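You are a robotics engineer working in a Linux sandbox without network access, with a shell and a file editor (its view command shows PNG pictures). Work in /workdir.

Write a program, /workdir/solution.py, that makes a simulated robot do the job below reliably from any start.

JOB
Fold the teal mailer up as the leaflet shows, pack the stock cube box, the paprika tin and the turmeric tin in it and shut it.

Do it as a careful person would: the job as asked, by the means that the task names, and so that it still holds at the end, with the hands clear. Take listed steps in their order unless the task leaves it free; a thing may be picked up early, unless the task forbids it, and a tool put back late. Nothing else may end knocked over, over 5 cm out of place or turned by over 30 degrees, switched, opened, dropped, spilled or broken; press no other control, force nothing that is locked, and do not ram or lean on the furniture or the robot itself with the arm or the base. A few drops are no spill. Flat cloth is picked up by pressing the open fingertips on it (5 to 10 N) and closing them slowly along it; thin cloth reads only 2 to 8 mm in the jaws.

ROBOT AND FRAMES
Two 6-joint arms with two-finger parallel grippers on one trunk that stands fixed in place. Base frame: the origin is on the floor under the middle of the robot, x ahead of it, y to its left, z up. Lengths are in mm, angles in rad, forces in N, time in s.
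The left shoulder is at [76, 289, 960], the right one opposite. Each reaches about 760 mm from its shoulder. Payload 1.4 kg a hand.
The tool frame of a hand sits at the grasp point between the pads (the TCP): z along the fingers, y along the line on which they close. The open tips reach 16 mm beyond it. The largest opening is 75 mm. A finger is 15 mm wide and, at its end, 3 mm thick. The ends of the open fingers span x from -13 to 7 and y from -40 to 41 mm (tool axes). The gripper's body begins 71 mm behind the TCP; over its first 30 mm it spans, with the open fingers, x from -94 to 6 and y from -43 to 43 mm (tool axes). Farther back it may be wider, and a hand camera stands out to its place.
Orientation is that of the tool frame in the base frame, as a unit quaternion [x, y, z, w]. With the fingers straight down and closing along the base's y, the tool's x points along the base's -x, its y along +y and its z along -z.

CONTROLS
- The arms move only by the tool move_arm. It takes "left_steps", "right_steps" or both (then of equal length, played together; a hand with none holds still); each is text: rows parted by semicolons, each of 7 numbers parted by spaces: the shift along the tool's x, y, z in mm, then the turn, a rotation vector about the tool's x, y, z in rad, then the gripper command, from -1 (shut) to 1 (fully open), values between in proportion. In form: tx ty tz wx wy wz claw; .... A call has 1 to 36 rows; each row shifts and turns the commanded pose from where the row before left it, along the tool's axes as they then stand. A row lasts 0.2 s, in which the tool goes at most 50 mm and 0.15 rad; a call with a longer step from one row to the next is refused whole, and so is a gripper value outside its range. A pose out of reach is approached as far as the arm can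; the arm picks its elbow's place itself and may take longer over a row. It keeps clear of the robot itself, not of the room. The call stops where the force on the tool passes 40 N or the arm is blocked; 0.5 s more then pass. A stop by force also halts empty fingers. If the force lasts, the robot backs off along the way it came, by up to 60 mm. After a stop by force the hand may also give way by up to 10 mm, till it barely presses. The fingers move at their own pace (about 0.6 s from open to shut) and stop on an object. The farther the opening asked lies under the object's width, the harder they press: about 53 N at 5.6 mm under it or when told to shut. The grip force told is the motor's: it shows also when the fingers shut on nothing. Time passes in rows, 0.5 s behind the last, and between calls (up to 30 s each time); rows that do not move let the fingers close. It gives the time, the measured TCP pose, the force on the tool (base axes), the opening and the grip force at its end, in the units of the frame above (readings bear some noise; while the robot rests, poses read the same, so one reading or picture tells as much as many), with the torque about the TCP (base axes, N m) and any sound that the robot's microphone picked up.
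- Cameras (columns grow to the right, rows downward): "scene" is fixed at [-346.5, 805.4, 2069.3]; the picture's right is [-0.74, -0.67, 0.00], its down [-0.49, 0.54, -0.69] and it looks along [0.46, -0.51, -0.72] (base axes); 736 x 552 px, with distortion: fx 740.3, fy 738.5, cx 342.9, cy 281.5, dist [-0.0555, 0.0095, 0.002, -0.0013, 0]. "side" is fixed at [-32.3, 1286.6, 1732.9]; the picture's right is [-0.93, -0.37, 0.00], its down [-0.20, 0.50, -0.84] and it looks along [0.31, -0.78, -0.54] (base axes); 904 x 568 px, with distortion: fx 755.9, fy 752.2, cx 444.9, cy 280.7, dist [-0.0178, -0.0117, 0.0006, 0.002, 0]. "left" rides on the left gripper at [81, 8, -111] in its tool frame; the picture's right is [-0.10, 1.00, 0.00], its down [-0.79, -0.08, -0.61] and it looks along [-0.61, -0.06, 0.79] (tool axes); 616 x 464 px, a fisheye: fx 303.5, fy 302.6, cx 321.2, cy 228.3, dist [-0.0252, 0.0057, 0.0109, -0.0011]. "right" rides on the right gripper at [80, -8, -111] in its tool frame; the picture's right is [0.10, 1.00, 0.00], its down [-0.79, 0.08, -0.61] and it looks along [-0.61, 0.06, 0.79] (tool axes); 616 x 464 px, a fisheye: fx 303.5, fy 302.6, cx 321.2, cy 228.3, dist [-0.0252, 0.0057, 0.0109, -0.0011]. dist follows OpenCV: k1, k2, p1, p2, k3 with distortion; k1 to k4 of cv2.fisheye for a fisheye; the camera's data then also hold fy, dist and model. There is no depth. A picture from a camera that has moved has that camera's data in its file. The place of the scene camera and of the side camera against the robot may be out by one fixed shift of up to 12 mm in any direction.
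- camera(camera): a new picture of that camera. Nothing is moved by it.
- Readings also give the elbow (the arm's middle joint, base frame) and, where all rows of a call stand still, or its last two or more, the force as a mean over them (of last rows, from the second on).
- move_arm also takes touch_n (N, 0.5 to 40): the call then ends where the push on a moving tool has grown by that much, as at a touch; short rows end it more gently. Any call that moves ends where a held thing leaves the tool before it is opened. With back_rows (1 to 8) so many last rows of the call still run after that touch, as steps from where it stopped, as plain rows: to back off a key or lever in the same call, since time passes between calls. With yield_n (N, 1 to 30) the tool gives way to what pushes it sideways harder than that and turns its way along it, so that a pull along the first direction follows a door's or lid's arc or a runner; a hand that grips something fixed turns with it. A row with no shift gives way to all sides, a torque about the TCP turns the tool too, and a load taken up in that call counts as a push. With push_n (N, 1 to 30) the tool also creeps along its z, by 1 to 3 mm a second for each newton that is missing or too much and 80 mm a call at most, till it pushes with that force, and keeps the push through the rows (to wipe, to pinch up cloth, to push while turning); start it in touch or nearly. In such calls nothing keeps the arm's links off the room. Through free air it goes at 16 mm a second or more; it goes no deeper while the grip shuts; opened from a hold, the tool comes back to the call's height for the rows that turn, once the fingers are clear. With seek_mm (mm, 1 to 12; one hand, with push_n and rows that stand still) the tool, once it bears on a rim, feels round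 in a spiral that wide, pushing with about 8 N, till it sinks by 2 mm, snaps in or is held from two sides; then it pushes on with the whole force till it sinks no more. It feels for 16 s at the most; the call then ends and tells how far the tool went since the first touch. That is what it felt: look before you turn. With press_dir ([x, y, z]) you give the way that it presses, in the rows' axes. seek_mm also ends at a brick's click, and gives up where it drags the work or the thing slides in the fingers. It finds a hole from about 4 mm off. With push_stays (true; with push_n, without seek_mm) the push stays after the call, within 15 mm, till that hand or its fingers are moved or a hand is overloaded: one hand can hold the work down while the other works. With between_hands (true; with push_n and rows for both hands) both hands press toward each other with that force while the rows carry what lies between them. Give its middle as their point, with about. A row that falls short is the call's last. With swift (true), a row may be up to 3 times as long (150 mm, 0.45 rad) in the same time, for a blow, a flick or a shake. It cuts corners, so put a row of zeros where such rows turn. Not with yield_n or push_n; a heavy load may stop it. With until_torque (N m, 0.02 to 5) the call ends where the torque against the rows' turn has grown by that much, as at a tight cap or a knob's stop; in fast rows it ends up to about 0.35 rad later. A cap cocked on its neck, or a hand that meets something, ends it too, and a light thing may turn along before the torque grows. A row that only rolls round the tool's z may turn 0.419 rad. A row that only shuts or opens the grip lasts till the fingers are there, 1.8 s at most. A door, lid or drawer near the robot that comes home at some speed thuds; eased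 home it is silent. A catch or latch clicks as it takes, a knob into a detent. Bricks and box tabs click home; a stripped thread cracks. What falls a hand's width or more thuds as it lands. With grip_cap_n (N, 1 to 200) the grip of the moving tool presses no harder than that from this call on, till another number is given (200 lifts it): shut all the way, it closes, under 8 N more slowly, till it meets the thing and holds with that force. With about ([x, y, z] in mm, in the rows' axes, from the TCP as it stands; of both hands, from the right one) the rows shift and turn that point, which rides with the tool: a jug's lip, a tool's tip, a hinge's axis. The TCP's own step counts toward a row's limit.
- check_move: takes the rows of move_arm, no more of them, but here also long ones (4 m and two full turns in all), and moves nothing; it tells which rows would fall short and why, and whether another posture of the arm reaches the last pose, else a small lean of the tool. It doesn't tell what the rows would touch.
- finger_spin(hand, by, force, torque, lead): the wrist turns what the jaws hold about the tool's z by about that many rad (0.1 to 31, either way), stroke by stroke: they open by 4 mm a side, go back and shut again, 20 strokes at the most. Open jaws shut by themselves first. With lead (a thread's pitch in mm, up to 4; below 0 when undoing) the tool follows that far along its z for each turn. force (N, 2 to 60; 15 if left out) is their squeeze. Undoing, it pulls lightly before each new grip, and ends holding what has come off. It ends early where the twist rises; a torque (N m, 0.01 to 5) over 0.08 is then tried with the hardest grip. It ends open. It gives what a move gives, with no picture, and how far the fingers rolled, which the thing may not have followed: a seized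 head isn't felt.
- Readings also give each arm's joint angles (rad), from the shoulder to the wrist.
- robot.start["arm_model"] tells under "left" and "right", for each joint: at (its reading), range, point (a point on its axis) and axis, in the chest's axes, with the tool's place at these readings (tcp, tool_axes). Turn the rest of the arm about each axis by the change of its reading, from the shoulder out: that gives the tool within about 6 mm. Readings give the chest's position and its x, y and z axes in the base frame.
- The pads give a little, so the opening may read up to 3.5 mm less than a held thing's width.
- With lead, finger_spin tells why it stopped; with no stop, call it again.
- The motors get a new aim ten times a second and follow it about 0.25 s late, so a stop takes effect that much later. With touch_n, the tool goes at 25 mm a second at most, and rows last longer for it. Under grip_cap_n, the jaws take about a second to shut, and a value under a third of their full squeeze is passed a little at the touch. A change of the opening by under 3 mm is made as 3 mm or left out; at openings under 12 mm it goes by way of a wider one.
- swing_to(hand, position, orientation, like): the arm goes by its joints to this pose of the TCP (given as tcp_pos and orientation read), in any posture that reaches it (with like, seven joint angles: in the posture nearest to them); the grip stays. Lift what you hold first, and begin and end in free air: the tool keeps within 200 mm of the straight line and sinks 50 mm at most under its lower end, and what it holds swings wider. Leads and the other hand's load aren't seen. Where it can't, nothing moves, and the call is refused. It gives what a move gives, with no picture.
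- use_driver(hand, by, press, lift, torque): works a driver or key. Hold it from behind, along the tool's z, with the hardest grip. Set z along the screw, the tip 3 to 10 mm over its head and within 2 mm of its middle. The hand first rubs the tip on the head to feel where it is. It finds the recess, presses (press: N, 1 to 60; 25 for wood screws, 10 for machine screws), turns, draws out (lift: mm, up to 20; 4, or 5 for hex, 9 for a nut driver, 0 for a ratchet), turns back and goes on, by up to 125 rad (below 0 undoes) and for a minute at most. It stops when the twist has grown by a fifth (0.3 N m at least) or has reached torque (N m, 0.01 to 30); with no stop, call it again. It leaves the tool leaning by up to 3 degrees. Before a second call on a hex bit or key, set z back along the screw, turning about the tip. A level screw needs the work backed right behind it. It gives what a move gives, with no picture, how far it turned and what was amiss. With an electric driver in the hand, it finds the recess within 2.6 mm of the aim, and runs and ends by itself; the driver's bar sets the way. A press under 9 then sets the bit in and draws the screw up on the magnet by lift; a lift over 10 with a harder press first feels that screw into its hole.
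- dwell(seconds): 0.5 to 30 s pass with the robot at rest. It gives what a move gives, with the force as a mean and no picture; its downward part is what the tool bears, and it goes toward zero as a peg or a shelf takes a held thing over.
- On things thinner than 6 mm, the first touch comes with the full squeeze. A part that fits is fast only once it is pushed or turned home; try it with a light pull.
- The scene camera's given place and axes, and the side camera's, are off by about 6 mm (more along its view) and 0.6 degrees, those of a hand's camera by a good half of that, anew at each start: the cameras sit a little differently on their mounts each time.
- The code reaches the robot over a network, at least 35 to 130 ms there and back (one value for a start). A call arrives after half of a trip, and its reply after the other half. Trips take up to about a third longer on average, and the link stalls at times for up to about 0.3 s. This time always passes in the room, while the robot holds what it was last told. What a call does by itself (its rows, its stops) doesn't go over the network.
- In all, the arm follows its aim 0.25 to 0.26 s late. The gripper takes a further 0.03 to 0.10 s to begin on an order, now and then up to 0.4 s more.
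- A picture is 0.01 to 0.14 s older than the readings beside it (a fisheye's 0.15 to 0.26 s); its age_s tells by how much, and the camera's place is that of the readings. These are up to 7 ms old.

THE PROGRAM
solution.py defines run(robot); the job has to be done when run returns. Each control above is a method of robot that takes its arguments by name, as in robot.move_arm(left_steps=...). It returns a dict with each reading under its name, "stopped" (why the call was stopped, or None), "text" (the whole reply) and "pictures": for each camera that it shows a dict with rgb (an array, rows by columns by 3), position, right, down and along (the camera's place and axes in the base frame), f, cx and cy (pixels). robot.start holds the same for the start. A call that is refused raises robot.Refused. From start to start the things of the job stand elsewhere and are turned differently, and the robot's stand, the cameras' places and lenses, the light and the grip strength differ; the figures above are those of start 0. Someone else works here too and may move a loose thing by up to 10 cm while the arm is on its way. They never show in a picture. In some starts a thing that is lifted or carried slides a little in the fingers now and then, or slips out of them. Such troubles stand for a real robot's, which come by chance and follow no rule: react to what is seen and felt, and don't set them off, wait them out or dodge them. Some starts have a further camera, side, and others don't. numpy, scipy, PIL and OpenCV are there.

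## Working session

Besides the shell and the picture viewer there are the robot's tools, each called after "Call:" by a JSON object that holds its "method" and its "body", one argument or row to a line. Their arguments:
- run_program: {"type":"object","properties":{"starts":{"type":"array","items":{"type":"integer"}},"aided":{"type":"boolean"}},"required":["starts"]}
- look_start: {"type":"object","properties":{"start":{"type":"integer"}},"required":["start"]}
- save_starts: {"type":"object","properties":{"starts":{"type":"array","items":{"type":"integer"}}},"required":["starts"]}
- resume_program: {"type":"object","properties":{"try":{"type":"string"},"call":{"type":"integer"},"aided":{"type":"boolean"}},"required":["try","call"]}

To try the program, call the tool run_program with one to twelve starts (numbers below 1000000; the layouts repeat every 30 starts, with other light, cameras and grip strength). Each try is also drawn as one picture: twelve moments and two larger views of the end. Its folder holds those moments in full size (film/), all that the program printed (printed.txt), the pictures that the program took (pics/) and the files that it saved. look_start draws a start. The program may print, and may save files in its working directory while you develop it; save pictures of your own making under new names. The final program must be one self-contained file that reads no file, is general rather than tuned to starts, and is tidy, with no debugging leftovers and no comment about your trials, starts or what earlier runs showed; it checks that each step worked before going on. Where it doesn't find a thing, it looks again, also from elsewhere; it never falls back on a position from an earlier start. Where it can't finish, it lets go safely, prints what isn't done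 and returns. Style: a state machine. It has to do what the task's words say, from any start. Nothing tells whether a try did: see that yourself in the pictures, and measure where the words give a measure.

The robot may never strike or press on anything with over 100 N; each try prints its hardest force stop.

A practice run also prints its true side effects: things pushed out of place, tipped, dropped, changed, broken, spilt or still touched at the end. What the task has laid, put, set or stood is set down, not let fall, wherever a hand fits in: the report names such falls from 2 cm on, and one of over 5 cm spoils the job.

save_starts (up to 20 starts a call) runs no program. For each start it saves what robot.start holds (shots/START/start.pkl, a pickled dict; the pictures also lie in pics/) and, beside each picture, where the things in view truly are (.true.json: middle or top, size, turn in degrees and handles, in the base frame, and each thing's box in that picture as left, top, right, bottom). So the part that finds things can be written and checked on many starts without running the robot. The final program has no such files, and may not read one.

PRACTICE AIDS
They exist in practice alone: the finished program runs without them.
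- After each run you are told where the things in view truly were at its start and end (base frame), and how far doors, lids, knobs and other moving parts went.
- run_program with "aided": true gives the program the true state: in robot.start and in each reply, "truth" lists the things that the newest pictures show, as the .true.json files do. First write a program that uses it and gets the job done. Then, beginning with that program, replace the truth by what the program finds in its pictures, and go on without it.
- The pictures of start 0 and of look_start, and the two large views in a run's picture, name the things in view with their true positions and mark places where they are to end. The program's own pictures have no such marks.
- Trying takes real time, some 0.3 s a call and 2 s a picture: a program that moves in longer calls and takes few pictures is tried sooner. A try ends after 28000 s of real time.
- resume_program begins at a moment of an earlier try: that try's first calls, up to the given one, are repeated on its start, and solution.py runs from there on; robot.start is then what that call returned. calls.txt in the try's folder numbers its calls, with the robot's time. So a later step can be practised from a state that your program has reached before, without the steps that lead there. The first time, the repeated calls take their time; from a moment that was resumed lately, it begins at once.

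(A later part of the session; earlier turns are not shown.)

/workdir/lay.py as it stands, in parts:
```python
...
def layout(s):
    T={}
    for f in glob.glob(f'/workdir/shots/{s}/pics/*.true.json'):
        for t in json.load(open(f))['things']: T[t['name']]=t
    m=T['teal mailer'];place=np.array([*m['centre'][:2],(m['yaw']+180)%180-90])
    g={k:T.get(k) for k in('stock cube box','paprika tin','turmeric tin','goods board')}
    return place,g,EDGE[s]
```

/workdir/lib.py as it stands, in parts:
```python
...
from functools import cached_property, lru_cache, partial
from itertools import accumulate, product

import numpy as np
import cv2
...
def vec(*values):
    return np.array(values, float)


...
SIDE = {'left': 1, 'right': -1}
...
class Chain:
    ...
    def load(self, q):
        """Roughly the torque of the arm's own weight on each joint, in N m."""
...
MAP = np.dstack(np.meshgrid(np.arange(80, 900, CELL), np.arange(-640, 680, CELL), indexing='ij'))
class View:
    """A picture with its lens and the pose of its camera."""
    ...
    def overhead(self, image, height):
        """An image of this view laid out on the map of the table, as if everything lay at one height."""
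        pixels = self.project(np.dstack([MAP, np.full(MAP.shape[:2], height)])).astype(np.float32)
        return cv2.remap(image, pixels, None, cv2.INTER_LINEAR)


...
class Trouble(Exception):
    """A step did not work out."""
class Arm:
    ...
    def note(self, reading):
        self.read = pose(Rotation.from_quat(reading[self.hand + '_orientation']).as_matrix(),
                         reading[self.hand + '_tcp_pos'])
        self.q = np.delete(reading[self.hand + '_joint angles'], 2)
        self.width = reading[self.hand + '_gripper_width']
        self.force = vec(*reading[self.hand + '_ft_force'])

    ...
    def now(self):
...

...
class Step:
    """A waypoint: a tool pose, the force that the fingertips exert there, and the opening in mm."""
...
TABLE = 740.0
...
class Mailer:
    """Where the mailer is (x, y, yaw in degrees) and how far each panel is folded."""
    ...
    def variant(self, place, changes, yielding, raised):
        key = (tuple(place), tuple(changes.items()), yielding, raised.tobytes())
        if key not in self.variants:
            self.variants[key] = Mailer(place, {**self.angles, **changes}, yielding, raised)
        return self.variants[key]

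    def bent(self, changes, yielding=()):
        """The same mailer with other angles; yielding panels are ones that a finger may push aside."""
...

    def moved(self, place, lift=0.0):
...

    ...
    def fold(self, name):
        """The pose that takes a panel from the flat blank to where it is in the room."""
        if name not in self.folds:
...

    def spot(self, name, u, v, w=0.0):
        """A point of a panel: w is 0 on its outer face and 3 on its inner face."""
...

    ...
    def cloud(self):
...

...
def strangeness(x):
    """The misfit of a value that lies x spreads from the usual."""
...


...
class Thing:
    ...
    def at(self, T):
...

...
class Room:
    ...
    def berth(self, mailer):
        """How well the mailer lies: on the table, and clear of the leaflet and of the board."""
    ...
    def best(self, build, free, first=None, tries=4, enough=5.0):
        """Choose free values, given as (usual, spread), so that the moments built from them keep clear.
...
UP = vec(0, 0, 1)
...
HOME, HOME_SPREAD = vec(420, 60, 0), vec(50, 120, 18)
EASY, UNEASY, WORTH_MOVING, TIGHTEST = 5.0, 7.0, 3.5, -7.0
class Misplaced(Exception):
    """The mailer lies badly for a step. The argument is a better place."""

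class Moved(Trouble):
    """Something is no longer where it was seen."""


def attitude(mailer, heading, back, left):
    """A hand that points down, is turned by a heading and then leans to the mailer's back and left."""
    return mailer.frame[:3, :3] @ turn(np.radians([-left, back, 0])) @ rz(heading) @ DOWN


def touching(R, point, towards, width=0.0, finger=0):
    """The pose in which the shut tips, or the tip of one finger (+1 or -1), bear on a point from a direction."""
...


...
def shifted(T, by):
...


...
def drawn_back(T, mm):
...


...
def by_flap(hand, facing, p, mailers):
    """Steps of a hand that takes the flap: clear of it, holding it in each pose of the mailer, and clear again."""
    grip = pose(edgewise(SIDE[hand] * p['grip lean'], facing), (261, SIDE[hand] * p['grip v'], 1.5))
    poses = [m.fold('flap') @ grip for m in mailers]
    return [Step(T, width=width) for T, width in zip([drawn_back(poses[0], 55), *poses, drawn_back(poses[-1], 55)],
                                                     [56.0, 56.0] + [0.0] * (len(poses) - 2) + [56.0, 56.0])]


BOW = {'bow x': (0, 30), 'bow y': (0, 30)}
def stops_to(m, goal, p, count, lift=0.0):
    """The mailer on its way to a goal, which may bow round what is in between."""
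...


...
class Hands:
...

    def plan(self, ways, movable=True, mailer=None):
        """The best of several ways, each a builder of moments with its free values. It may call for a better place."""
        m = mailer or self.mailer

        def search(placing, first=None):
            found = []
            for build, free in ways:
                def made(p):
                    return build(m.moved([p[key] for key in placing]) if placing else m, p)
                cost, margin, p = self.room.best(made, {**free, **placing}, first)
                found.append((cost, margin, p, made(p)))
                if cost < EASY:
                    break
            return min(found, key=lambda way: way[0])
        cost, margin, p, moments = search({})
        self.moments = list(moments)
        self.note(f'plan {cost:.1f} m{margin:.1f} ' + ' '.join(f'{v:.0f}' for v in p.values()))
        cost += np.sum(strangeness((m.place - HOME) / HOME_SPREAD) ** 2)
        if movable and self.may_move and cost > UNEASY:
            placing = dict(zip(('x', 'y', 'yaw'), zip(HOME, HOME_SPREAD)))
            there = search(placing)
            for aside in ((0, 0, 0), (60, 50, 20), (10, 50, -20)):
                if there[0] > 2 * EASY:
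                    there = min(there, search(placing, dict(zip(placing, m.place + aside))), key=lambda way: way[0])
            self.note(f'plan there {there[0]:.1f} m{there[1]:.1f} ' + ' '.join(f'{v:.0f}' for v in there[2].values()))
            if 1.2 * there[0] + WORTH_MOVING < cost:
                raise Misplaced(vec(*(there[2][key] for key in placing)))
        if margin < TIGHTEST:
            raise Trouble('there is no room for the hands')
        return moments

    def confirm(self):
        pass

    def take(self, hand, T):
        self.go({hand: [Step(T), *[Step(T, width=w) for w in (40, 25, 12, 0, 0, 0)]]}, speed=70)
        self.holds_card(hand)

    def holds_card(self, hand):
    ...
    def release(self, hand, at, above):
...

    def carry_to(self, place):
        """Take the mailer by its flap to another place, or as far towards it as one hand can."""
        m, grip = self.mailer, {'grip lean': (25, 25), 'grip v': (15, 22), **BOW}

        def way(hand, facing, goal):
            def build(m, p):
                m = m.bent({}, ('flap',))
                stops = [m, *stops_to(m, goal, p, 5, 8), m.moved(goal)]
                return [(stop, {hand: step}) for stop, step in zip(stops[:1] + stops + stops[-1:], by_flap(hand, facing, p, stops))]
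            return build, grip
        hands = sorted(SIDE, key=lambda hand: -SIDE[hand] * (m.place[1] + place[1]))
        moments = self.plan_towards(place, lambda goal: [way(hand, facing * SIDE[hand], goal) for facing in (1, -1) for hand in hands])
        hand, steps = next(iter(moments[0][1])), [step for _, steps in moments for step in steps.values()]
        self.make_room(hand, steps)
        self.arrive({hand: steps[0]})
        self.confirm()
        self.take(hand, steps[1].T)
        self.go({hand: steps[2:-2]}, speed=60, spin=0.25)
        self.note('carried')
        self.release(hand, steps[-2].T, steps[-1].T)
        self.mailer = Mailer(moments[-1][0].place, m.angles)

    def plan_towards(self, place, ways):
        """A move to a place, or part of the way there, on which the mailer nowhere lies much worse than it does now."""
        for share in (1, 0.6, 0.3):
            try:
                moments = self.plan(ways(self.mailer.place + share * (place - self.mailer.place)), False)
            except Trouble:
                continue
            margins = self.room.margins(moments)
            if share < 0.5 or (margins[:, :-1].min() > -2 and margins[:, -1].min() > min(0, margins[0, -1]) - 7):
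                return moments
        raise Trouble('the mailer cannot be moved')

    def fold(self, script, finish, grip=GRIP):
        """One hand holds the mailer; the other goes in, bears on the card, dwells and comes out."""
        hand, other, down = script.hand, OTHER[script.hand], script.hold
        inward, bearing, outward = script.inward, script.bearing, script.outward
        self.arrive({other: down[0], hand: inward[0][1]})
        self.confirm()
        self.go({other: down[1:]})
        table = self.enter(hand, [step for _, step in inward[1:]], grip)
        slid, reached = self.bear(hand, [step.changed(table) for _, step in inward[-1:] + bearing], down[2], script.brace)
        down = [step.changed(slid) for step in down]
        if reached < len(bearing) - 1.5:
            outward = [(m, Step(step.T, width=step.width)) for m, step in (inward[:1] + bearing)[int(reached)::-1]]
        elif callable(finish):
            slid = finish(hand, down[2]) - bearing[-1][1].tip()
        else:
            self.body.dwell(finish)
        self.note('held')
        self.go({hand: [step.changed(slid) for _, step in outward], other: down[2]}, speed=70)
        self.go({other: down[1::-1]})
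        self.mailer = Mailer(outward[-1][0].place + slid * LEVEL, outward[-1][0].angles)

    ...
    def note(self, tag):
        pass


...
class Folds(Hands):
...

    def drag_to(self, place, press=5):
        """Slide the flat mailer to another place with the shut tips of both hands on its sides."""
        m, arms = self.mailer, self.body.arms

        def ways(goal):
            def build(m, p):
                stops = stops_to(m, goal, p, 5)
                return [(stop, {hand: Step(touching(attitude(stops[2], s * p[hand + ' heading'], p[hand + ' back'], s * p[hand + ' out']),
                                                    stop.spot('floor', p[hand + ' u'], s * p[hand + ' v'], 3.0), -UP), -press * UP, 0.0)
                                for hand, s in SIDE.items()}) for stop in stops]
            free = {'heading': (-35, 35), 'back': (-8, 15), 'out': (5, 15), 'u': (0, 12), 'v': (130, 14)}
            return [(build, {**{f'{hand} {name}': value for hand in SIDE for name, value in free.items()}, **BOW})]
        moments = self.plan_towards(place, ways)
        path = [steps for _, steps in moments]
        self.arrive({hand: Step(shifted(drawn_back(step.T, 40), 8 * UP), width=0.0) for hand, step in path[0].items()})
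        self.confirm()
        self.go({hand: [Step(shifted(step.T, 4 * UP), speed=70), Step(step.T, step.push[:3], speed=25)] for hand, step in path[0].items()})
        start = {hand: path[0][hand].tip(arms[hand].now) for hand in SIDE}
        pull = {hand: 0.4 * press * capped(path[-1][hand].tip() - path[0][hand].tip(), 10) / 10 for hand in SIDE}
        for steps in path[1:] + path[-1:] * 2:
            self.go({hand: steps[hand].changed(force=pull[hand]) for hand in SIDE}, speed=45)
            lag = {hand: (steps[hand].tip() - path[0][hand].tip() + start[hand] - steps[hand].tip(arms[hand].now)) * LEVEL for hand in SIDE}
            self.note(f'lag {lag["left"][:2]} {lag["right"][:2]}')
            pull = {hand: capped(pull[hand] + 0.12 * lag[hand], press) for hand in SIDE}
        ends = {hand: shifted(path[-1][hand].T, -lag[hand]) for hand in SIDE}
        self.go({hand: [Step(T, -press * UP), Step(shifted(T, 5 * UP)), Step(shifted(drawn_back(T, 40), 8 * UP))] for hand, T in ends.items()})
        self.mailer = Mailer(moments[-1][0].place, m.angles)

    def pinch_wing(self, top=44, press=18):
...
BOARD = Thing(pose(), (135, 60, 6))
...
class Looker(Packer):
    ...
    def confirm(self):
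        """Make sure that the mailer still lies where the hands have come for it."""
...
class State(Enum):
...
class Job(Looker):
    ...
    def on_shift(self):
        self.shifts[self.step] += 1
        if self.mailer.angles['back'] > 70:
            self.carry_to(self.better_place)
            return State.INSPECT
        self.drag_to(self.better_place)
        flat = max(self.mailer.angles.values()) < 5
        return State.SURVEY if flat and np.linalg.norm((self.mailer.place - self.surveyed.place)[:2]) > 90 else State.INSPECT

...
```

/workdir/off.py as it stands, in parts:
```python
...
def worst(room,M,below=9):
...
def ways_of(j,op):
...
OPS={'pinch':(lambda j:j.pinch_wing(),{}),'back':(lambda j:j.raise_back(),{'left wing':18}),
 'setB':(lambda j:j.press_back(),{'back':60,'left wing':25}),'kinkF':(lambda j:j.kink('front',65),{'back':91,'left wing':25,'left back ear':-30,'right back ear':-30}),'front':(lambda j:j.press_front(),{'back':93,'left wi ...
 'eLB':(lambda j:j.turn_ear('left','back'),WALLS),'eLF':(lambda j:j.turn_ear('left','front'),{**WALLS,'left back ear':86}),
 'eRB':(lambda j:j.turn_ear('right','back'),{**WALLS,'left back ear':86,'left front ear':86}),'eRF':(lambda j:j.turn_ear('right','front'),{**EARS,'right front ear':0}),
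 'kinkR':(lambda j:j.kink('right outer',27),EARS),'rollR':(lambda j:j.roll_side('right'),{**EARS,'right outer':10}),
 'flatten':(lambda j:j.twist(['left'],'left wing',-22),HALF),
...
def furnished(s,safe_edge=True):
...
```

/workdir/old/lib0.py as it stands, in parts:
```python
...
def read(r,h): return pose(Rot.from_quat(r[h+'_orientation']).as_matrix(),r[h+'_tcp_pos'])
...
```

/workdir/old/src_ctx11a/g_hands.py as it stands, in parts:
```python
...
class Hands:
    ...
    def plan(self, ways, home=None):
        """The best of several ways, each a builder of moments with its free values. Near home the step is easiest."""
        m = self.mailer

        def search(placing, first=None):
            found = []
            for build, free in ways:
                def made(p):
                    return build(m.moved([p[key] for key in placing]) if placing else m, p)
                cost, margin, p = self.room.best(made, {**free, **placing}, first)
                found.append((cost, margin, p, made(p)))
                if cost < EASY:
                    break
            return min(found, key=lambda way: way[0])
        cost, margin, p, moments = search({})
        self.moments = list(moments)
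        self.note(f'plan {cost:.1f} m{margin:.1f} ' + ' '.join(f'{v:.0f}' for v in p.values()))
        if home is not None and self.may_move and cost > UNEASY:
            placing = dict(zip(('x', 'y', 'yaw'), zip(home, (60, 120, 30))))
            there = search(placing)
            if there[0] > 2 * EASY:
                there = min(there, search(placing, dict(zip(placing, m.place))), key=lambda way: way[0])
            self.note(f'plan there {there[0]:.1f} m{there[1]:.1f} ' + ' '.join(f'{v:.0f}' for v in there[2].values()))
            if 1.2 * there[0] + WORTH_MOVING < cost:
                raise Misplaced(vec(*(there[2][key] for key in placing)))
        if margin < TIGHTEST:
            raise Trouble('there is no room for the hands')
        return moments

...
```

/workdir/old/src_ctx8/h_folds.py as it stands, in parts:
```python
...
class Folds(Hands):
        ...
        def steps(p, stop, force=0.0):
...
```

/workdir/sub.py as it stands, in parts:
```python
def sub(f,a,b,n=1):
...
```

```bash
cd /workdir; cat off.py lay.py sub.py seg.sh
```

```text
exec(open('/workdir/lib.py').read());exec(open('/workdir/src/z_dev.py').read());exec(open('/workdir/lay.py').read())
import time
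st=pickle.load(open('/workdir/shots/11/start.pkl','rb'))
class R_: start=st
class Planned(Exception): pass
class Off(Packer):
    quiet=False
    def note(s,t):
        if not s.quiet: print('  ',t,flush=True)
    def arrive(s,g): raise Planned
    def make_room(s,*a): raise Planned
def offline(place,angles={},far=700,edge=250,cls=None):
    b=Body(R_);b.robot=None;j=(cls or Off)(b);j.mailer=Mailer(place).bent(angles);j.room.board=BOARD.at(pose(p=(500,-500,746)));j.room.far=far;j.room.edge=edge
    for h in SIDE: b[h].aim=b[h].chain.solve(pose(DOWN,(270,450*SIDE[h],950)));b[h].width=0
    return j
def attempt(j,op):
    try: op(j)
    except Planned: return 'ok'
    except Misplaced as e: return e.args[0]
    except Trouble as e: return str(e)
KINDS=[f'{h}:{n}' for h in 'lr' for n in 'joint trunk easel table card things edge'.split()]+['arms','berth']
def worst(room,M,below=9):
    g=room.margins(list(M));return ' '.join(f'{n}={v:.0f}@{i}' for n,v,i in zip(KINDS,g.min(0),g.argmin(0)) if v<below)
def ways_of(j,op):
    got=[]
    def grab(ways,*a,**k): got.extend(ways);raise Planned
    j.plan=grab;attempt(j,op);del j.plan;return got
def tune(op,angles,place,loose=(80,150,40),options=None,start={},wide=1.5,far=700,edge=250,tries=8,tag=''):
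    j=offline(place,angles,far,edge);m=j.mailer
    for k,(build,free) in enumerate(ways_of(j,op)):
        if options and k not in options: continue
        f={n:(start.get(n,a),b*wide) for n,(a,b) in free.items()};f.update({n:(a,max(b,1e-3)) for n,a,b in zip(('x','y','yaw'),place,loose)})
        made=lambda p:build(m.moved([p['x'],p['y'],p['yaw']]),p);t=time.time()
        c,g,p=j.room.best(made,f,tries=tries,enough=1.0);j.moments=list(made(p))
        print(f'{tag} way{k} cost {c:.1f} m{g:.1f} {time.time()-t:.0f}s',' '.join(f'{n}={v:.0f}' for n,v in p.items()),'|',worst(j.room,j.moments),flush=True)
    return j
def show(j,idx,out='/tmp/plan.png'): draw([j.moments[i] for i in idx],out)
WALLS={'front':89,'back':89,'left wing':22,**{f'{h} {e} ear':-30 for h in SIDE for e in('front','back')}};EARS={**WALLS,**{f'{h} {e} ear':86 for h in SIDE for e in('front','back')}}
def rolled(h): return {h+' outer':90,h+' top':80,h+' inner':100,h+' front ear':90,h+' back ear':90}
TRAY={'front':90,'back':90,**rolled('left'),**rolled('right')};HALF={**EARS,'front':90,'back':90,**rolled('right')}
OPEN={**TRAY,'flap':68,'left wing':103,'right wing':103,'lid':0}
OPS={'pinch':(lambda j:j.pinch_wing(),{}),'back':(lambda j:j.raise_back(),{'left wing':18}),
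 'setB':(lambda j:j.press_back(),{'back':60,'left wing':25}),'kinkF':(lambda j:j.kink('front',65),{'back':91,'left wing':25,'left back ear':-30,'right back ear':-30}),'front':(lambda j:j.press_front(),{'back':93,'left wing':20,'front':30,'left back ear':-30,'right back ear':-30}),
 'eLB':(lambda j:j.turn_ear('left','back'),WALLS),'eLF':(lambda j:j.turn_ear('left','front'),{**WALLS,'left back ear':86}),
 'eRB':(lambda j:j.turn_ear('right','back'),{**WALLS,'left back ear':86,'left front ear':86}),'eRF':(lambda j:j.turn_ear('right','front'),{**EARS,'right front ear':0}),
 'kinkR':(lambda j:j.kink('right outer',27),EARS),'rollR':(lambda j:j.roll_side('right'),{**EARS,'right outer':10}),
 'flatten':(lambda j:j.twist(['left'],'left wing',-22),HALF),
 'kinkL':(lambda j:j.kink('left outer',27),{**HALF,'left wing':-2}),'rollL':(lambda j:j.roll_side('left'),{**HALF,'left wing':-2,'left outer':10}),
 'flap':(lambda j:j.twist(['left','right'],'flap',118,-30),TRAY),'wingR':(lambda j:j.crimp_wing('right'),{**TRAY,'flap':68,'lid':-10}),
 'wingL':(lambda j:j.crimp_wing('left'),{**TRAY,'flap':68,'lid':0,'right wing':103}),'tuck':(lambda j:j.tuck(),OPEN),'lid':(lambda j:j.press_lid(),{**OPEN,'lid':75,'flap':99})}
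def furnished(s,safe_edge=True):
    place,g,edge=layout(s);j=offline(place,{},0,edge);j.room.far=max(j.mailer.cloud[:,0].max()+10,650)
    if safe_edge: j.room.edge=round(j.mailer.cloud[:,0].min()+10)
    yaw=g[BOX]['yaw']+90;j.room.board=BOARD.at(pose(rz(yaw),(*g['paprika tin']['centre'][:2],746)))
    j.goods.update({k:GOODS[k].at(pose(rz(yaw),g[k]['centre'])) for k in GOODS})
    return j
class Seq(Off):
    def note(s,t): s.log.append(t)
def sequence(s,names=None):
    j=furnished(s);j.__class__=Seq;out=[f'L{s} e{j.room.edge} f{j.room.far:.0f} {np.round(j.mailer.place)}'];t0=time.time()
    for n in names or OPS:
        op,A=OPS[n];j.mailer=Mailer(j.mailer.place).bent(A);j.may_move=True
        for k in range(3):
            j.log=[];r=attempt(j,op);c=j.log[0].split()[1:3]
            if isinstance(r,str):
                out.append(f'{n}:{float(c[0]):.0f}'+('' if float(c[0])<9 else '('+worst(j.room,j.moments,2)+')')+('' if r=='ok' else '!'));break
            j.log=[];rr=attempt(j,lambda j:(j.drag_to if A.get('back',0)<70 else j.carry_to)(r))
            if rr=='ok': j.mailer=Mailer(j.moments[-1][0].place).bent(A)
            out.append(f'[{n}:{float(c[0]):.0f}>{np.round(j.mailer.place).astype(int)}'.replace('  ',' ')+f' c{float(j.log[-1].split()[1]):.0f}'+'*'*(len(j.log)-1)+('' if rr=='ok' else '!')+']');j.may_move=k<1
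    print(' '.join(out),f'{time.time()-t0:.0f}s',flush=True)
import json,glob,numpy as np
EDGE=[292,267,302,295,362,285,271,292,222,362,355,250,250,173,285,295,348,310,215,243,197,348,145,355,222,295,197,267,173,267]
def layout(s):
    T={}
    for f in glob.glob(f'/workdir/shots/{s}/pics/*.true.json'):
        for t in json.load(open(f))['things']: T[t['name']]=t
    m=T['teal mailer'];place=np.array([*m['centre'][:2],(m['yaw']+180)%180-90])
    g={k:T.get(k) for k in('stock cube box','paprika tin','turmeric tin','goods board')}
    return place,g,EDGE[s]
def sub(f,a,b,n=1):
    f=f if '/' in f or f.endswith('.py') else __import__('glob').glob(f'/workdir/src/{f}_*.py')[0]
    s=open(f).read();assert s.count(a)>=1,(f,a);open(f,'w').write(s.replace(a,b,n))
#!/bin/bash
# seg.sh run call [count] : log of the step that begins at a call
awk -v c="[$2]" -v n=${3:-1} '/^==/{if(index($0,c))on=1; if(on&&k++>=n)exit} on' runs/$1/log.txt | sed 's/ real[0-9]*//' | cut -c1-190
```

```bash
cd /workdir; python - <<'E'
exec(open('lay.py').read())
for s in range(30):
    p,g,e=layout(s);print(s,np.round(p).astype(int),'edge',e,'board',np.round(g['paprika tin']['centre'][:2]).astype(int),'yaw',round(g['stock cube box']['yaw']+90),'box',np.round(g['stock cube box']['centre'][:2]).astype(int))
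E
sleep 120; cat /tmp/sq1.txt /tmp/sq2.txt
```

```text
0 [433 108 -13] edge 292 board [ 516 -275] yaw 18 box [ 597 -249]
1 [408 227  -9] edge 267 board [ 588 -135] yaw 180 box [ 503 -135]
2 [439 197  10] edge 302 board [ 511 -159] yaw 158 box [ 432 -128]
3 [451 131 -23] edge 295 board [ 556 -186] yaw 20 box [ 636 -157]
4 [502 274  -5] edge 362 board [548 -81] yaw 11 box [631 -65]
5 [444 105 -37] edge 285 board [ 484 -303] yaw 172 box [ 400 -291]
6 [412  79   9] edge 271 board [ 490 -328] yaw 15 box [ 572 -306]
7 [440  37  22] edge 292 board [ 464 -285] yaw -22 box [ 542 -317]
8 [376 186  -9] edge 222 board [ 400 -204] yaw 92 box [ 397 -119]
9 [472 160   6] edge 362 board [ 633 -137] yaw 183 box [ 548 -142]
10 [447 109 -11] edge 355 board [ 490 -297] yaw -90 box [ 490 -382]
11 [364  84  -6] edge 250 board [ 603 -277] yaw 19 box [ 683 -249]
12 [429 129 -30] edge 250 board [ 467 -217] yaw 10 box [ 551 -202]
13 [337 221 -25] edge 173 board [511 -61] yaw 10 box [594 -46]
14 [479 175 -40] edge 285 board [ 493 -195] yaw 12 box [ 576 -178]
15 [459 252   0] edge 295 board [ 621 -110] yaw 37 box [689 -59]
16 [491 245   2] edge 348 board [576 -98] yaw -11 box [ 659 -114]
17 [449   5   4] edge 310 board [ 590 -317] yaw 36 box [ 659 -268]
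18 [374 206 -15] edge 215 board [ 381 -178] yaw 75 box [403 -96]
19 [397 197  17] edge 243 board [ 426 -200] yaw 264 box [ 417 -284]
20 [403 194  47] edge 197 board [ 520 -188] yaw 39 box [ 586 -135]
21 [476 171 -39] edge 348 board [ 539 -150] yaw 171 box [ 455 -136]
22 [338 110 -40] edge 145 board [ 393 -302] yaw 107 box [ 369 -221]
23 [450 177 -15] edge 355 board [ 597 -229] yaw 22 box [ 676 -198]
24 [378  61 -17] edge 222 board [ 437 -281] yaw -14 box [ 519 -301]
25 [436  65  -3] edge 295 board [ 499 -260] yaw -20 box [ 579 -290]
26 [318 -35  -6] edge 197 board [ 468 -310] yaw 213 box [ 397 -356]
27 [413 109 -24] edge 267 board [ 596 -198] yaw 43 box [ 658 -141]
28 [333 170   5] edge 173 board [ 507 -114] yaw 89 box [508 -29]
29 [464 185  -8] edge 267 board [ 451 -213] yaw 185 box [ 367 -220]
L16 e381 f786 [491. 245.   2.] [pinch:7>[410 170 -9] c2] pinch:2 back:2 [setB:56>[481 226 13] c4] setB:1 kinkF:4 [front:217>[413 142 -24] c6] front:1 [eLB:13>[425 181 -13] c1] eLB:9 eLF:2 eRB:12(r:card=2@12) [eRF:13>[435 177 -17] c1] [eRF:10>[435 177 -17] c0] eRF:10() [kinkR:8952>[414 215 12] c7] kinkR:4 [rollR:16>[412 130 -15] c12] rollR:11() flatten:4 kinkL:0 rollL:4 flap:0 [wingR:244591>[431 103  3] c0] [wingR:33>[413 101  8] c0] wingR:12() wingL:5 tuck:2 lid:0 177s
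L18 e243 f674 [374. 206. -15.] pinch:4 back:4 [setB:36>[449 195  6] c0] setB:1 kinkF:1 [front:208>[447 136 34] c0] front:1 [eLB:12>[498 69 29] c0] eLB:4 eLF:4 [eRB:86>[499 117 15] c2**] [eRB:49>[475 143  8] c302**] eRB:1121(l:card=-5@1 r:joint=0@3 r:card=-9@12 berth=-25@0)! [eRF:1027>[461 176 19] c300] eRF:7 kinkR:0 rollR:8 [flatten:9>[426 115  4] c0] flatten:5 kinkL:1 [rollL:13>[403 83 -7] c0] rollL:6 flap:0 [wingR:7892>[384 86  4] c0] wingR:4 wingL:4 tuck:3 lid:0 183s
```

```bash
cd /workdir; pkill -f sq.py; cat /tmp/sq1.txt /tmp/sq2.txt | tail -n +1 | cut -c1-900; free -m; cp -r src bak/src_ctx17a
python - <<'E'
exec(open('sub.py').read())
sub('e',"""        if key not in self.variants:
            self.variants[key] =""","""        if key not in self.variants:
            if len(self.variants) > 40:
                self.variants.clear()
            self.variants[key] =""")
s=open('src/g_hands.py').read()
a=s.index("    def plan(self, ways, movable=True, mailer=None):");b=s.index("    def confirm(self):")
s=s[:a]+'''    def plan(self, ways, movable=True, mailer=None):
        """The best of several ways, each a builder of moments with its free values. It may call for a better place."""
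        m, placing = mailer or self.mailer, dict(zip(('x', 'y', 'yaw'), zip(HOME, HOME_SPREAD)))

        def solved(way, first, tries=1):
            build, free = way

            def made(p):
                return build(m.moved([p[key] for key in placing]) if 'x' in p else m, p)
            cost, margin, p = self.room.best(made, {**free, **placing} if 'x' in first else free, first, tries)
            return cost, margin, p, made(p), way

        def search(firsts):
            found = []
            for first, way in product(firsts, ways):
                found.append(solved(way, first))
                if found[-1][0] < EASY:
                    return found[-1]
            return min((solved(way, p, 3) for _, _, p, _, way in sorted(found, key=itemgetter(0))[:2]), key=itemgetter(0))
        cost, margin, p, moments, _ = search([{}])
        self.moments = list(moments)
        self.note(f'plan {cost:.1f} m{margin:.1f} ' + ' '.join(f'{v:.0f}' for v in p.values()))
        cost += unease(m.place)
        if movable and self.may_move and cost > UNEASY:
            there = search([dict(zip(placing, self.roomy_place(m, yaw))) for yaw in (0, -22, 22)])
            self.note(f'plan there {there[0]:.1f} m{there[1]:.1f} ' + ' '.join(f'{v:.0f}' for v in there[2].values()))
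            if 1.2 * there[0] + WORTH_MOVING < cost:
                raise Misplaced(vec(*(there[2][key] for key in placing)))
        if margin < TIGHTEST:
            raise Trouble('there is no room for the hands')
        return moments

    def roomy_place(self, m, yaw):
        """The handiest place at which the mailer would lie well with some yaw."""
        places = [vec(x, y, yaw) for x in range(340, 540, 20) for y in range(60, 280, 20)]
        return min(places, key=lambda place: unease(place) + max(0, 10 - self.room.berth(m.moved(place))))

'''+s[b:]
s=s.replace('''def attitude(mailer, heading, back, left):''','''def unease(place):
    return np.sum(strangeness((place - HOME) / HOME_SPREAD) ** 2)


def attitude(mailer, heading, back, left):''')
open('src/g_hands.py','w').write(s)
sub('a','from itertools import accumulate, product\n','from itertools import accumulate, product\nfrom operator import itemgetter\n')
s=open('off.py').read()
s=s.replace("def sequence(s,names=None):\n    j=furnished(s);j.__class__=Seq;","""def pushed(j,mm):
    T=j.room.board.T;n=min((T[:3,k]*s for k in(0,1) for s in(1,-1)),key=lambda v:v[1])
    j.room.board=BOARD.at(shifted(T,mm*n));j.goods.update({k:t.at(shifted(t.T,mm*n)) for k,t in j.goods.items()})
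def sequence(s,names=None,mm=0,safe=True):
    j=furnished(s,safe);pushed(j,mm);j.__class__=Seq;""")
open('off.py','w').write(s)
E
cat src/[a-y]_*.py > lib.py
cat > /tmp/sq.py <<'E'
exec(open('/workdir/off.py').read())
import resource
mm=int(sys.argv[1])
for s in sys.argv[2:]: sequence(int(s),list(OPS)[:11],mm);print('rss',resource.getrusage(0).ru_maxrss//1000,flush=True)
E
export OMP_NUM_THREADS=1; python /tmp/sq.py 0 16 18 4 28 8 13 > /tmp/sq1.txt 2>&1 & OMP_NUM_THREADS=1 python /tmp/sq.py 38 16 18 4 28 8 13 > /tmp/sq2.txt 2>&1; sleep 30; cat /tmp/sq1.txt; echo; cat /tmp/sq2.txt
```

```text
L16 e381 f786 [491. 245.   2.] [pinch:7>[410 170 -9] c2] pinch:2 back:2 [setB:56>[481 226 13] c4] setB:1 kinkF:4 [front:217>[413 142 -24] c6] front:1 [eLB:13>[425 181 -13] c1] eLB:9 eLF:2 eRB:12(r:card=2@12) [eRF:13>[435 177 -17] c1] [eRF:10>[435 177 -17] c0] eRF:10() [kinkR:8952>[414 215 12] c7] kinkR:4 [rollR:16>[412 130 -15] c12] rollR:11() flatten:4 kinkL:0 rollL:4 flap:0 [wingR:244591>[431 103  3] c0] [wingR:33>[413 101  8] c0] wingR:12() wingL:5 tuck:2 lid:0 177s
L18 e243 f674 [374. 206. -15.] pinch:4 back:4 [setB:36>[449 195  6] c0] setB:1 kinkF:1 [front:208>[447 136 34] c0] front:1 [eLB:12>[498 69 29] c0] eLB:4 eLF:4 [eRB:86>[499 117 15] c2**] [eRB:49>[475 143  8] c302**] eRB:1121(l:card=-5@1 r:joint=0@3 r:card=-9@12 berth=-25@0)! [eRF:1027>[461 176 19] c300] eRF:7 kinkR:0 rollR:8 [flatten:9>[426 115  4] c0] flatten:5 kinkL:1 [rollL:13>[403 83 -7] c0] rollL:6 flap:0 [wingR:7892>[384 86  4] c0] wingR:4 wingL:4 tuck:3 lid:0 183s
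L28 e218 f650 [333. 170.   5.] [pinch:7>[365 192  1] c1] pinch:0 back:0 [setB:129>[367 59 -14] c2] setB:8 [kinkF:13>[393 100 -19] c1] kinkF:1 [front:21>[400 178 -20] c1] front:2 [eLB:23>[367 75 -11] c0] eLB:2 eLF:2 eRB:6 [eRF:13>[372 68 -2] c0] [eRF:10>[372 68 -2] c0] eRF:10() kinkR:0 [rollR:12>[389 140 -10] c0] [rollR:14>[371 34 -3] c0] rollR:6 flatten:1 kinkL:0 rollL:6 flap:3 wingR:7 [wingL:8>[374 37 -4] c0] wingL:5 tuck:2 lid:0 93s
               total        used        free      shared  buff/cache   available
Mem:            3984        1063        2783          13         371        2921
Swap:              0           0           0
L16 e381 f786 [491. 245.   2.] [pinch:1449>[415 223 12] c1] pinch:0 back:0 [setB:76>[488 222 16] c1] setB:0 [kinkF:4>[474 224  3] c6*] kinkF:1 [front:421>[428 168 -18] c8] front:2 eLB:11(l:card=1@2) eLF:1 eRB:12(r:card=-3@12) eRF:13(r:card=0@11) [kinkR:8246>[437 184 -7] c190**] [kinkR:1741>[458 222 20] c210] kinkR:0 [rollR:17>[452 204  8] c36**] [rollR:36>[438 163 -21] c43] rollR:8 107s
rss 186
L18 e243 f674 [374. 206. -15.] pinch:4 back:4 [setB:41>[457 186 12] c0] setB:1 kinkF:1 [front:225>[412 200 -15] c1] front:2 eLB:11(l:card=-2@2) eLF:1 eRB:13(r:joint=1@12 r:card=-1@12) [eRF:16>[461 186 -13] c1] eRF:12() [kinkR:18002>[417 200 10] c4] kinkR:1 rollR:12() 69s
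rss 186
L4 e387 f799 [502. 274.  -5.] [pinch:265>[422 203 19] c3] pinch:0 back:0 [setB:75>[480 212 13] c2] setB:1 kinkF:4 [front:222>[421 187 -22] c6] front:1 [eLB:16>[416 199 -3] c1] eLB:6 eLF:2 eRB:14() eRF:9() [kinkR:98>[419 200  9] c2] kinkR:1 rollR:13(r:things=-4@3) 92s
rss 186
L28 e218 f650 [333. 170.   5.] [pinch:7>[366 191  0] c1] pinch:0 back:0 [setB:23>[451 266 18] c3] setB:1 [kinkF:7>[393 101 -19] c4] kinkF:1 [front:20>[397 164 -20] c0] front:3 [eLB:8>[377 58 -14] c0] eLB:1 eLF:2 eRB:6 eRF:8 kinkR:3 rollR:8 63s
rss 186
L8 e256 f675 [376. 186.  -9.] pinch:0 back:0 [setB:19>[450 176  4] c0] setB:1 kinkF:1 [front:256>[420 175 -11] c0] front:2 eLB:5 eLF:1 eRB:8 eRF:6 [kinkR:1202>[403 174  9] c2] kinkR:0 rollR:14(r:things=-2@2) 48s
rss 186

L16 e381 f786 [491. 245.   2.] [pinch:1449>[415 187  3] c1] pinch:0 back:0 [setB:70>[486 184 15] c0] setB:1 kinkF:4 [front:221>[410 152 -10] c1] front:5 eLB:3 eLF:2 eRB:21(r:joint=1@12 r:things=-1@5) eRF:9 [kinkR:202>[415 186  8] c3] kinkR:1 rollR:10(r:things=1@1) 53s
rss 185
L18 e243 f674 [374. 206. -15.] pinch:2 back:2 [setB:39>[446 156  2] c0] setB:1 kinkF:1 [front:410>[422 159 -10] c0] front:3 eLB:4 eLF:2 eRB:12() [eRF:9>[433 145 10] c7*] [eRF:17>[440 135 24] c4] eRF:6 kinkR:0 rollR:1 51s
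rss 185
L4 e387 f799 [502. 274.  -5.] [pinch:265>[421 166  2] c1] pinch:0 back:0 [setB:68>[479 176  8] c4] setB:1 kinkF:3 [front:684>[429 164 -16] c3] front:3 [eLB:9>[420 163 -5] c1] eLB:4 eLF:4 eRB:8 eRF:9(r:card=1@11) [kinkR:63>[417 161  9] c1] kinkR:0 rollR:12(r:things=-2@1) 59s
rss 185
L28 e218 f650 [333. 170.   5.] [pinch:4>[365 154  0] c0] pinch:0 back:0 [setB:20>[444 251 12] c1] setB:2 kinkF:3 [front:235>[419 165 -15] c1] front:2 [eLB:7>[369 148  0] c0] eLB:3 eLF:3 eRB:6 [eRF:10>[383 87 -7] c0] eRF:8 kinkR:2 rollR:10() 76s
rss 185
L8 e256 f675 [376. 186.  -9.] pinch:0 back:0 [setB:19>[447 131 -1] c0] setB:1 kinkF:1 [front:65>[430 138 -16] c2] front:3 [eLB:8>[443 136  5] c2] eLB:4 eLF:4 [eRB:32>[450 137 -6] c2] eRB:10() [eRF:8>[432 134 12] c9*] eRF:7 kinkR:1 rollR:6 64s
rss 185
L13 e192 f650 [337. 221. -25.] [pinch:27>[363 187  1] c0] pinch:0 back:0 [setB:36>[452 197  8] c0] setB:1 kinkF:1 [front:322>[425 182 -20] c5] front:2 [eLB:18>[396 189  8] c2] eLB:5 eLF:3 eRB:13(r:joint=0@12 r:card=1@12) eRF:9() kinkR:0 rollR:12(r:things=-4@3 arms=1@22) 63s
rss 185
```

```bash
cd /workdir; cat /tmp/sq1.txt | tail -2; cat > /tmp/c1.py <<'E'
exec(open('/workdir/off.py').read())
j=furnished(16);j.mailer=Mailer((428,168,-18)).bent(EARS);print(j.room.berth(j.mailer))
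for goal in [(415,215,12)]:
    goal=vec(*goal);m=j.mailer
    print([round(j.room.berth(m.moved(m.place+t*(goal-m.place)))) for t in np.linspace(0,1,6)])
    for k,(build,free) in enumerate(ways_of(j,lambda j:j.carry_to(goal))):
        for tries in(1,4):
            c,g,p=j.room.best(lambda p:build(m,p),free,tries=tries);print(k,tries,round(c,1),round(g,1),{a:round(b) for a,b in p.items()},worst(j.room,build(m,p)))
E
OMP_NUM_THREADS=1 python /tmp/c1.py
```

```text
L8 e256 f675 [376. 186.  -9.] pinch:0 back:0 [setB:19>[450 176  4] c0] setB:1 kinkF:1 [front:256>[420 175 -11] c0] front:2 eLB:5 eLF:1 eRB:8 eRF:6 [kinkR:1202>[403 174  9] c2] kinkR:0 rollR:14(r:things=-2@2) 48s
rss 186
15.026949062264297
[15, 5, -10, -15, -4, 5]
0 1 1369.2 -33.6 {'grip lean': -37, 'grip v': 193, 'bow x': -7, 'bow y': 8} l:joint=-34@8 berth=-11@4
0 4 1347.5 -35.7 {'grip lean': -36, 'grip v': 191, 'bow x': -10, 'bow y': 29} l:joint=-36@8 berth=5@6
1 1 49441.7 -152.5 {'grip lean': 55, 'grip v': 276, 'bow x': 92, 'bow y': 65} r:joint=-152@8 berth=5@6
1 4 40413.8 -149.5 {'grip lean': 53, 'grip v': 271, 'bow x': 77, 'bow y': 18} r:joint=-150@8 berth=-19@3
2 1 649.1 -27.1 {'grip lean': -25, 'grip v': 161, 'bow x': -12, 'bow y': 29} l:joint=-27@8 berth=5@6
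2 4 649.1 -27.1 {'grip lean': -25, 'grip v': 161, 'bow x': -12, 'bow y': 29} l:joint=-27@8 berth=5@6
3 1 4851.1 -11.9 {'grip lean': 67, 'grip v': 80, 'bow x': 101, 'bow y': -160} r:joint=-12@6 berth=-67@4
3 4 7.6 6.3 {'grip lean': 74, 'grip v': 38, 'bow x': -3, 'bow y': 32} r:joint=6@6 berth=5@6
```

```bash
cd /workdir; python - <<'E'
exec(open('sub.py').read())
sub('g',"(261, SIDE[hand] * p['grip v'], 1.5))","(261, SIDE[hand] * np.clip(p['grip v'], -64, 64), 1.5))")
sub('g',"""        m, grip = self.mailer, {'grip lean': (25, 25), 'grip v': (15, 22), **BOW}

        def way(hand, facing, goal):""","""        m = self.mailer

        def way(hand, facing, lean, goal):""")
sub('g',"            return build, grip\n","            return build, {'grip lean': (lean, 25), 'grip v': (0.55 * lean, 20), **BOW}\n")
sub('g',"[way(hand, facing * SIDE[hand], goal) for facing in (1, -1) for hand in hands])\n        hand, steps","[way(hand, facing * SIDE[hand], lean, goal)\n                                                         for lean, facing, hand in product((25, 75), (1, -1), hands)])\n        hand, steps")
sub('g',"""        self.release(hand, steps[-2].T, steps[-1].T)
        self.mailer = Mailer(moments[-1][0].place, m.angles)
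""","""        self.mailer = Mailer(moments[-1][0].place, m.angles)
        self.release(hand, steps[-2].T, steps[-1].T)
""")
sub('h',"""        self.go({hand: [Step(T, -press * UP), Step(shifted(T, 5 * UP)), Step(shifted(drawn_back(T, 40), 8 * UP))] for hand, T in ends.items()})
        self.mailer = Mailer(moments[-1][0].place, m.angles)
""","""        self.mailer = Mailer(moments[-1][0].place, m.angles)
        self.go({hand: [Step(T, -press * UP), Step(shifted(T, 5 * UP)), Step(shifted(drawn_back(T, 25), 12 * UP))] for hand, T in ends.items()})
""")
E
cat src/[a-y]_*.py > lib.py
cat > /tmp/sq.py <<'E'
exec(open('/workdir/off.py').read())
for s in sys.argv[1:]: sequence(int(s))
E
export OMP_NUM_THREADS=1; python /tmp/sq.py 16 19 > /tmp/sq1.txt 2>&1 & OMP_NUM_THREADS=1 python /tmp/sq.py 13 17 > /tmp/sq2.txt 2>&1; wait; cat /tmp/sq1.txt /tmp/sq2.txt
```

```text
L16 e381 f786 [491. 245.   2.] [pinch:1449>[415 223 12] c1] pinch:0 back:0 [setB:76>[488 222 16] c1] setB:0 [kinkF:5>[474 224  3] c7*] kinkF:1 [front:421>[428 168 -18] c1] front:2 eLB:11(l:card=1@2) eLF:1 eRB:12(r:card=-3@12) eRF:13(r:card=0@11) [kinkR:8878>[437 184 -7] c189**] [kinkR:1732>[449 207  9] c217*] kinkR:75(berth=-7@2) [rollR:33>[438 163 -21] c20] rollR:8 [flatten:45>[418 111  0] c0] flatten:5 kinkL:0 rollL:8 flap:0 [wingR:504>[426 97  2] c2] wingR:20(r:joint=-3@11) [wingL:12>[421 132 12] c2] wingL:3 [tuck:9>[410 106  3] c0] tuck:2 lid:1 174s
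L19 e263 f696 [397. 197.  17.] pinch:1 back:1 [setB:7>[447 182  3] c0] setB:1 kinkF:1 [front:528>[428 183 -17] c4] front:4 [eLB:14>[390 182 -9] c0] eLB:3 eLF:1 [eRB:15>[426 179 -4] c3] eRB:8 eRF:7 [kinkR:166>[413 185 12] c2] kinkR:0 rollR:13(r:things=-2@3) flatten:7 [kinkL:15178>[413 60 -2] c0] kinkL:0 rollL:7 flap:0 [wingR:17>[391 76  5] c0] wingR:6 wingL:5 tuck:3 lid:0 95s
L13 e192 f650 [337. 221. -25.] [pinch:27>[361 224 -1] c0] pinch:0 back:0 [setB:33>[454 234 13] c1] setB:1 kinkF:2 [front:236>[403 205 -26] c1] front:1 [eLB:45>[357 217 11] c2] eLB:1 [eLF:6>[373 186 -22] c6] eLF:1 eRB:5 [eRF:15>[422 227 -11] c1] [eRF:16>[422 227 -11] c1] eRF:16(l:card=1@1) [kinkR:3052>[375 219 12] c3] kinkR:1 rollR:19(l:card=1@1 r:things=-2@3) 116s
rss 186
L13 e192 f650 [337. 221. -25.] [pinch:27>[361 224 -1] c0] pinch:0 back:0 [setB:33>[454 234 13] c1] setB:1 kinkF:2 [front:236>[403 205 -26] c1] front:1 [eLB:45>[357 217 11] c2] eLB:1 [eLF:6>[373 186 -22] c0] eLF:1 eRB:5 [eRF:15>[422 227 -11] c0] [eRF:16>[422 227 -11] c2] eRF:16(l:card=1@1) [kinkR:3040>[368 218 12] c0] kinkR:1 rollR:13(r:things=-7@3) flatten:4 [kinkL:431>[394 114 -7] c0] kinkL:0 rollL:7 flap:0 [wingR:31296>[388 99  6] c0] wingR:6 wingL:5 tuck:2 lid:1 141s
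L17 e336 f746 [449.   5.   4.] pinch:0 back:0 setB:0 kinkF:2 [front:29>[425 48 -11] c1] front:2 eLB:3 eLF:3 eRB:10() [eRF:10>[419 51 20] c1] eRF:2 kinkR:0 rollR:1 [flatten:6>[408 89  0] c0] flatten:4 kinkL:0 rollL:10() flap:0 [wingR:88>[386 39  1] c0] wingR:2 wingL:4 tuck:1 lid:0 48s
```

```bash
cd /workdir; python - <<'E'
exec(open('sub.py').read())
s=open('src/g_hands.py').read()
a=s.index("    def carry_to(self, place):");b=s.index("        hand, steps = next(iter(moments[0][1]))")
s=s[:a]+'''    def carry_to(self, goal):
        """Take the mailer by its flap to another place."""
        m = self.mailer

        def way(hand, facing, lean):
            def build(m, p):
                m = m.bent({}, ('flap',))
                stops = [m, *stops_to(m, goal, p, 5, 8), m.moved(goal)]
                return [(stop, {hand: step}) for stop, step in zip(stops[:1] + stops + stops[-1:], by_flap(hand, facing, p, stops))]
            return build, {'grip lean': (lean, 25), 'grip v': (0.55 * lean, 20), **BOW}
        hands = sorted(SIDE, key=lambda hand: -SIDE[hand] * (m.place[1] + goal[1]))
        moments = self.plan_move([way(hand, facing * SIDE[hand], lean) for lean, facing, hand in product((25, 75), (1, -1), hands)])
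'''+s[b:]
a=s.index("    def plan_towards(self, place, ways):");b=s.index("    def fold(self, script, finish")
s=s[:a]+'''    def plan_move(self, ways):
        """A move of the mailer on which it nowhere lies much worse than it does now."""
        moments = self.plan(ways, False)
        margins = self.room.margins(moments)
        if margins[:, :-1].min() < -3 or margins[:, -1].min() < min(0, margins[0, -1]) - 7:
            raise Cramped('the mailer cannot be moved there')
        return moments

'''+s[b:]
s=s.replace("raise Trouble('there is no room for the hands')","raise Cramped('there is no room for the hands')")
s=s.replace('''class Moved(Trouble):''','''class Cramped(Trouble):
    """No plan for a step keeps clear of everything."""


class Moved(Trouble):''')
open('src/g_hands.py','w').write(s)
s=open('src/h_folds.py').read()
a=s.index("    def drag_to(self, place, press=5):");b=s.index("        path = [steps for _, steps in moments]")
s=s[:a]+'''    def shift_to(self, place):
        """Take the mailer to another place, or as far towards it as the hands can."""
        a = self.mailer.angles
        movers = [self.carry_to] * int(a['back'] > 70) + [self.drag_to] * int(max(a['left outer'], a['right outer']) < 15)
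        for share, mover in product((1, 0.6, 0.3), movers):
            with suppress(Cramped):
                return mover(self.mailer.place + share * (place - self.mailer.place))
        raise Trouble('the mailer cannot be moved')

    def drag_to(self, goal, press=5):
        """Slide the mailer to another place with the shut tips of both hands on its flat sides."""
        m, arms = self.mailer, self.body.arms

        def build(m, p):
            stops = stops_to(m, goal, p, 5)
            return [(stop, {hand: Step(touching(attitude(stops[2], s * p[hand + ' heading'], p[hand + ' back'], s * p[hand + ' out']),
                                                stop.spot('floor', p[hand + ' u'], s * p[hand + ' v'], 3.0), -UP), -press * UP, 0.0)
                            for hand, s in SIDE.items()}) for stop in stops]
        free = {'heading': (-35, 35), 'back': (-8, 15), 'out': (5 + 0.2 * m.angles['back'], 15), 'u': (0, 12), 'v': (130, 14)}
        moments = self.plan_move([(build, {**{f'{hand} {name}': value for hand in SIDE for name, value in free.items()}, **BOW})])
'''+s[b:]
open('src/h_folds.py','w').write(s)
sub('m',"""        if self.mailer.angles['back'] > 70:
            self.carry_to(self.better_place)
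            return State.INSPECT
        self.drag_to(self.better_place)
""","""        self.shift_to(self.better_place)
""")
sub('off.py',"lambda j:(j.drag_to if A.get('back',0)<70 else j.carry_to)(r)","lambda j:j.shift_to(r)")
E
cat src/[a-y]_*.py > lib.py
export OMP_NUM_THREADS=1; python /tmp/sq.py 16 > /tmp/sq1.txt 2>&1 & OMP_NUM_THREADS=1 python /tmp/sq.py 4 > /tmp/sq2.txt 2>&1; wait; cat /tmp/sq1.txt /tmp/sq2.txt
```

```text
L16 e381 f786 [491. 245.   2.] [pinch:1449>[415 223 12] c1] pinch:0 back:0 [setB:76>[488 222 16] c1] setB:0 [kinkF:5>[465 226 -7] c3*] kinkF:0 [front:177>[428 168 -18] c0] front:2 eLB:11(l:card=1@2) eLF:1 eRB:12(r:card=-3@12) eRF:13(r:card=0@11) [kinkR:8878>[458 222 20] c5*] kinkR:0 [rollR:17>[438 163 -21] c6*] rollR:8 [flatten:45>[418 111  0] c0] flatten:5 kinkL:0 rollL:8 flap:0 [wingR:504>[426 97  2] c2] wingR:20(r:joint=-3@11) [wingL:12>[421 132 12] c2] wingL:3 [tuck:9>[410 106  3] c0] tuck:2 lid:1 146s
L4 e387 f799 [502. 274.  -5.] [pinch:265>[422 203 19] c3] pinch:0 back:0 [setB:75>[480 212 13] c2] setB:1 kinkF:4 [front:222>[421 187 -22] c1] front:1 [eLB:16>[416 199 -3] c0] eLB:6 eLF:2 eRB:14() eRF:9() [kinkR:98>[418 198 11] c2] kinkR:0 rollR:13(r:things=-4@3) flatten:7 [kinkL:18358>[419 88 -3] c0] kinkL:1 rollL:9 flap:0 [wingR:1380>[417 114  8] c0] wingR:19(r:joint=-3@0) wingL:5 tuck:4 lid:0 132s
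```

```bash
cd /workdir; cat > /tmp/ed.py <<'E'
exec(open('/workdir/off.py').read())
tiles=[]
for s in range(30):
    place,g,edge=layout(s);m=Mailer(place);lo=m.cloud[:,0].min()
    st=pickle.load(open(f'/workdir/shots/{s}/start.pkl','rb'));v=View(st['pictures']['scene'])
    img=v.overhead(v.rgb,TABLE)
    f=np.log(img.astype(np.float32)+20);step=np.linalg.norm(f[2:]-f[:-2],axis=2)
    ys=(MAP[0,:,1]>-250)&(MAP[0,:,1]<450);prof=np.percentile(step[:,ys],35,axis=1);xs=MAP[1:-1,0,0]
    ok=(xs>lo-110)&(xs<lo+110);k=np.argmax(prof*ok)
    print(s,edge,round(lo),'lo-edge',round(lo-edge),'found',xs[k],round(float(prof[k]),2),'other',round(float((prof*ok*(abs(xs-xs[k])>14)).max()),2))
    if s in(4,9,10,16,21,23,13,22): tiles.append(img[:130,40:300][::-1,::-1])
cv2.imwrite('/tmp/ed.png',cv2.resize(np.vstack([np.hstack(tiles[i:i+2]) for i in range(0,8,2)]),None,fx=2,fy=2)[...,::-1])
E
python /tmp/ed.py
```

```text
0 292 295 lo-edge 3 found 296.0 0.37 other 0.23
1 267 278 lo-edge 11 found 252.0 0.73 other 0.52
2 302 307 lo-edge 5 found 308.0 0.14 other 0.05
3 295 298 lo-edge 3 found 192.0 0.59 other 0.42
4 362 377 lo-edge 15 found 344.0 0.37 other 0.05
5 285 270 lo-edge -15 found 304.0 0.22 other 0.09
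6 271 282 lo-edge 11 found 292.0 0.31 other 0.04
7 292 289 lo-edge -3 found 300.0 0.07 other 0.03
8 222 246 lo-edge 24 found 156.0 1.04 other 0.54
9 362 346 lo-edge -16 found 360.0 0.17 other 0.07
10 355 313 lo-edge -42 found 352.0 0.08 other 0.05
11 250 238 lo-edge -12 found 152.0 0.63 other 0.34
12 250 268 lo-edge 18 found 236.0 0.67 other 0.21
13 173 182 lo-edge 9 found 168.0 1.11 other 0.35
14 285 298 lo-edge 13 found 304.0 0.59 other 0.24
15 295 342 lo-edge 47 found 296.0 1.03 other 0.07
16 348 371 lo-edge 23 found 348.0 0.32 other 0.08
17 310 326 lo-edge 16 found 316.0 0.03 other 0.03
18 215 233 lo-edge 18 found 156.0 0.48 other 0.36
19 243 253 lo-edge 10 found 264.0 0.47 other 0.1
20 197 207 lo-edge 10 found 176.0 0.73 other 0.62
21 348 297 lo-edge -51 found 316.0 0.06 other 0.05
22 145 157 lo-edge 12 found 196.0 0.2 other 0.08
23 355 309 lo-edge -46 found 344.0 0.12 other 0.05
24 222 234 lo-edge 12 found 244.0 0.43 other 0.34
25 295 314 lo-edge 19 found 292.0 0.85 other 0.04
26 197 192 lo-edge -5 found 152.0 0.27 other 0.12
27 267 259 lo-edge -8 found 156.0 0.29 other 0.08
28 173 208 lo-edge 35 found 160.0 0.71 other 0.65
29 267 335 lo-edge 68 found 300.0 0.27 other 0.05
```

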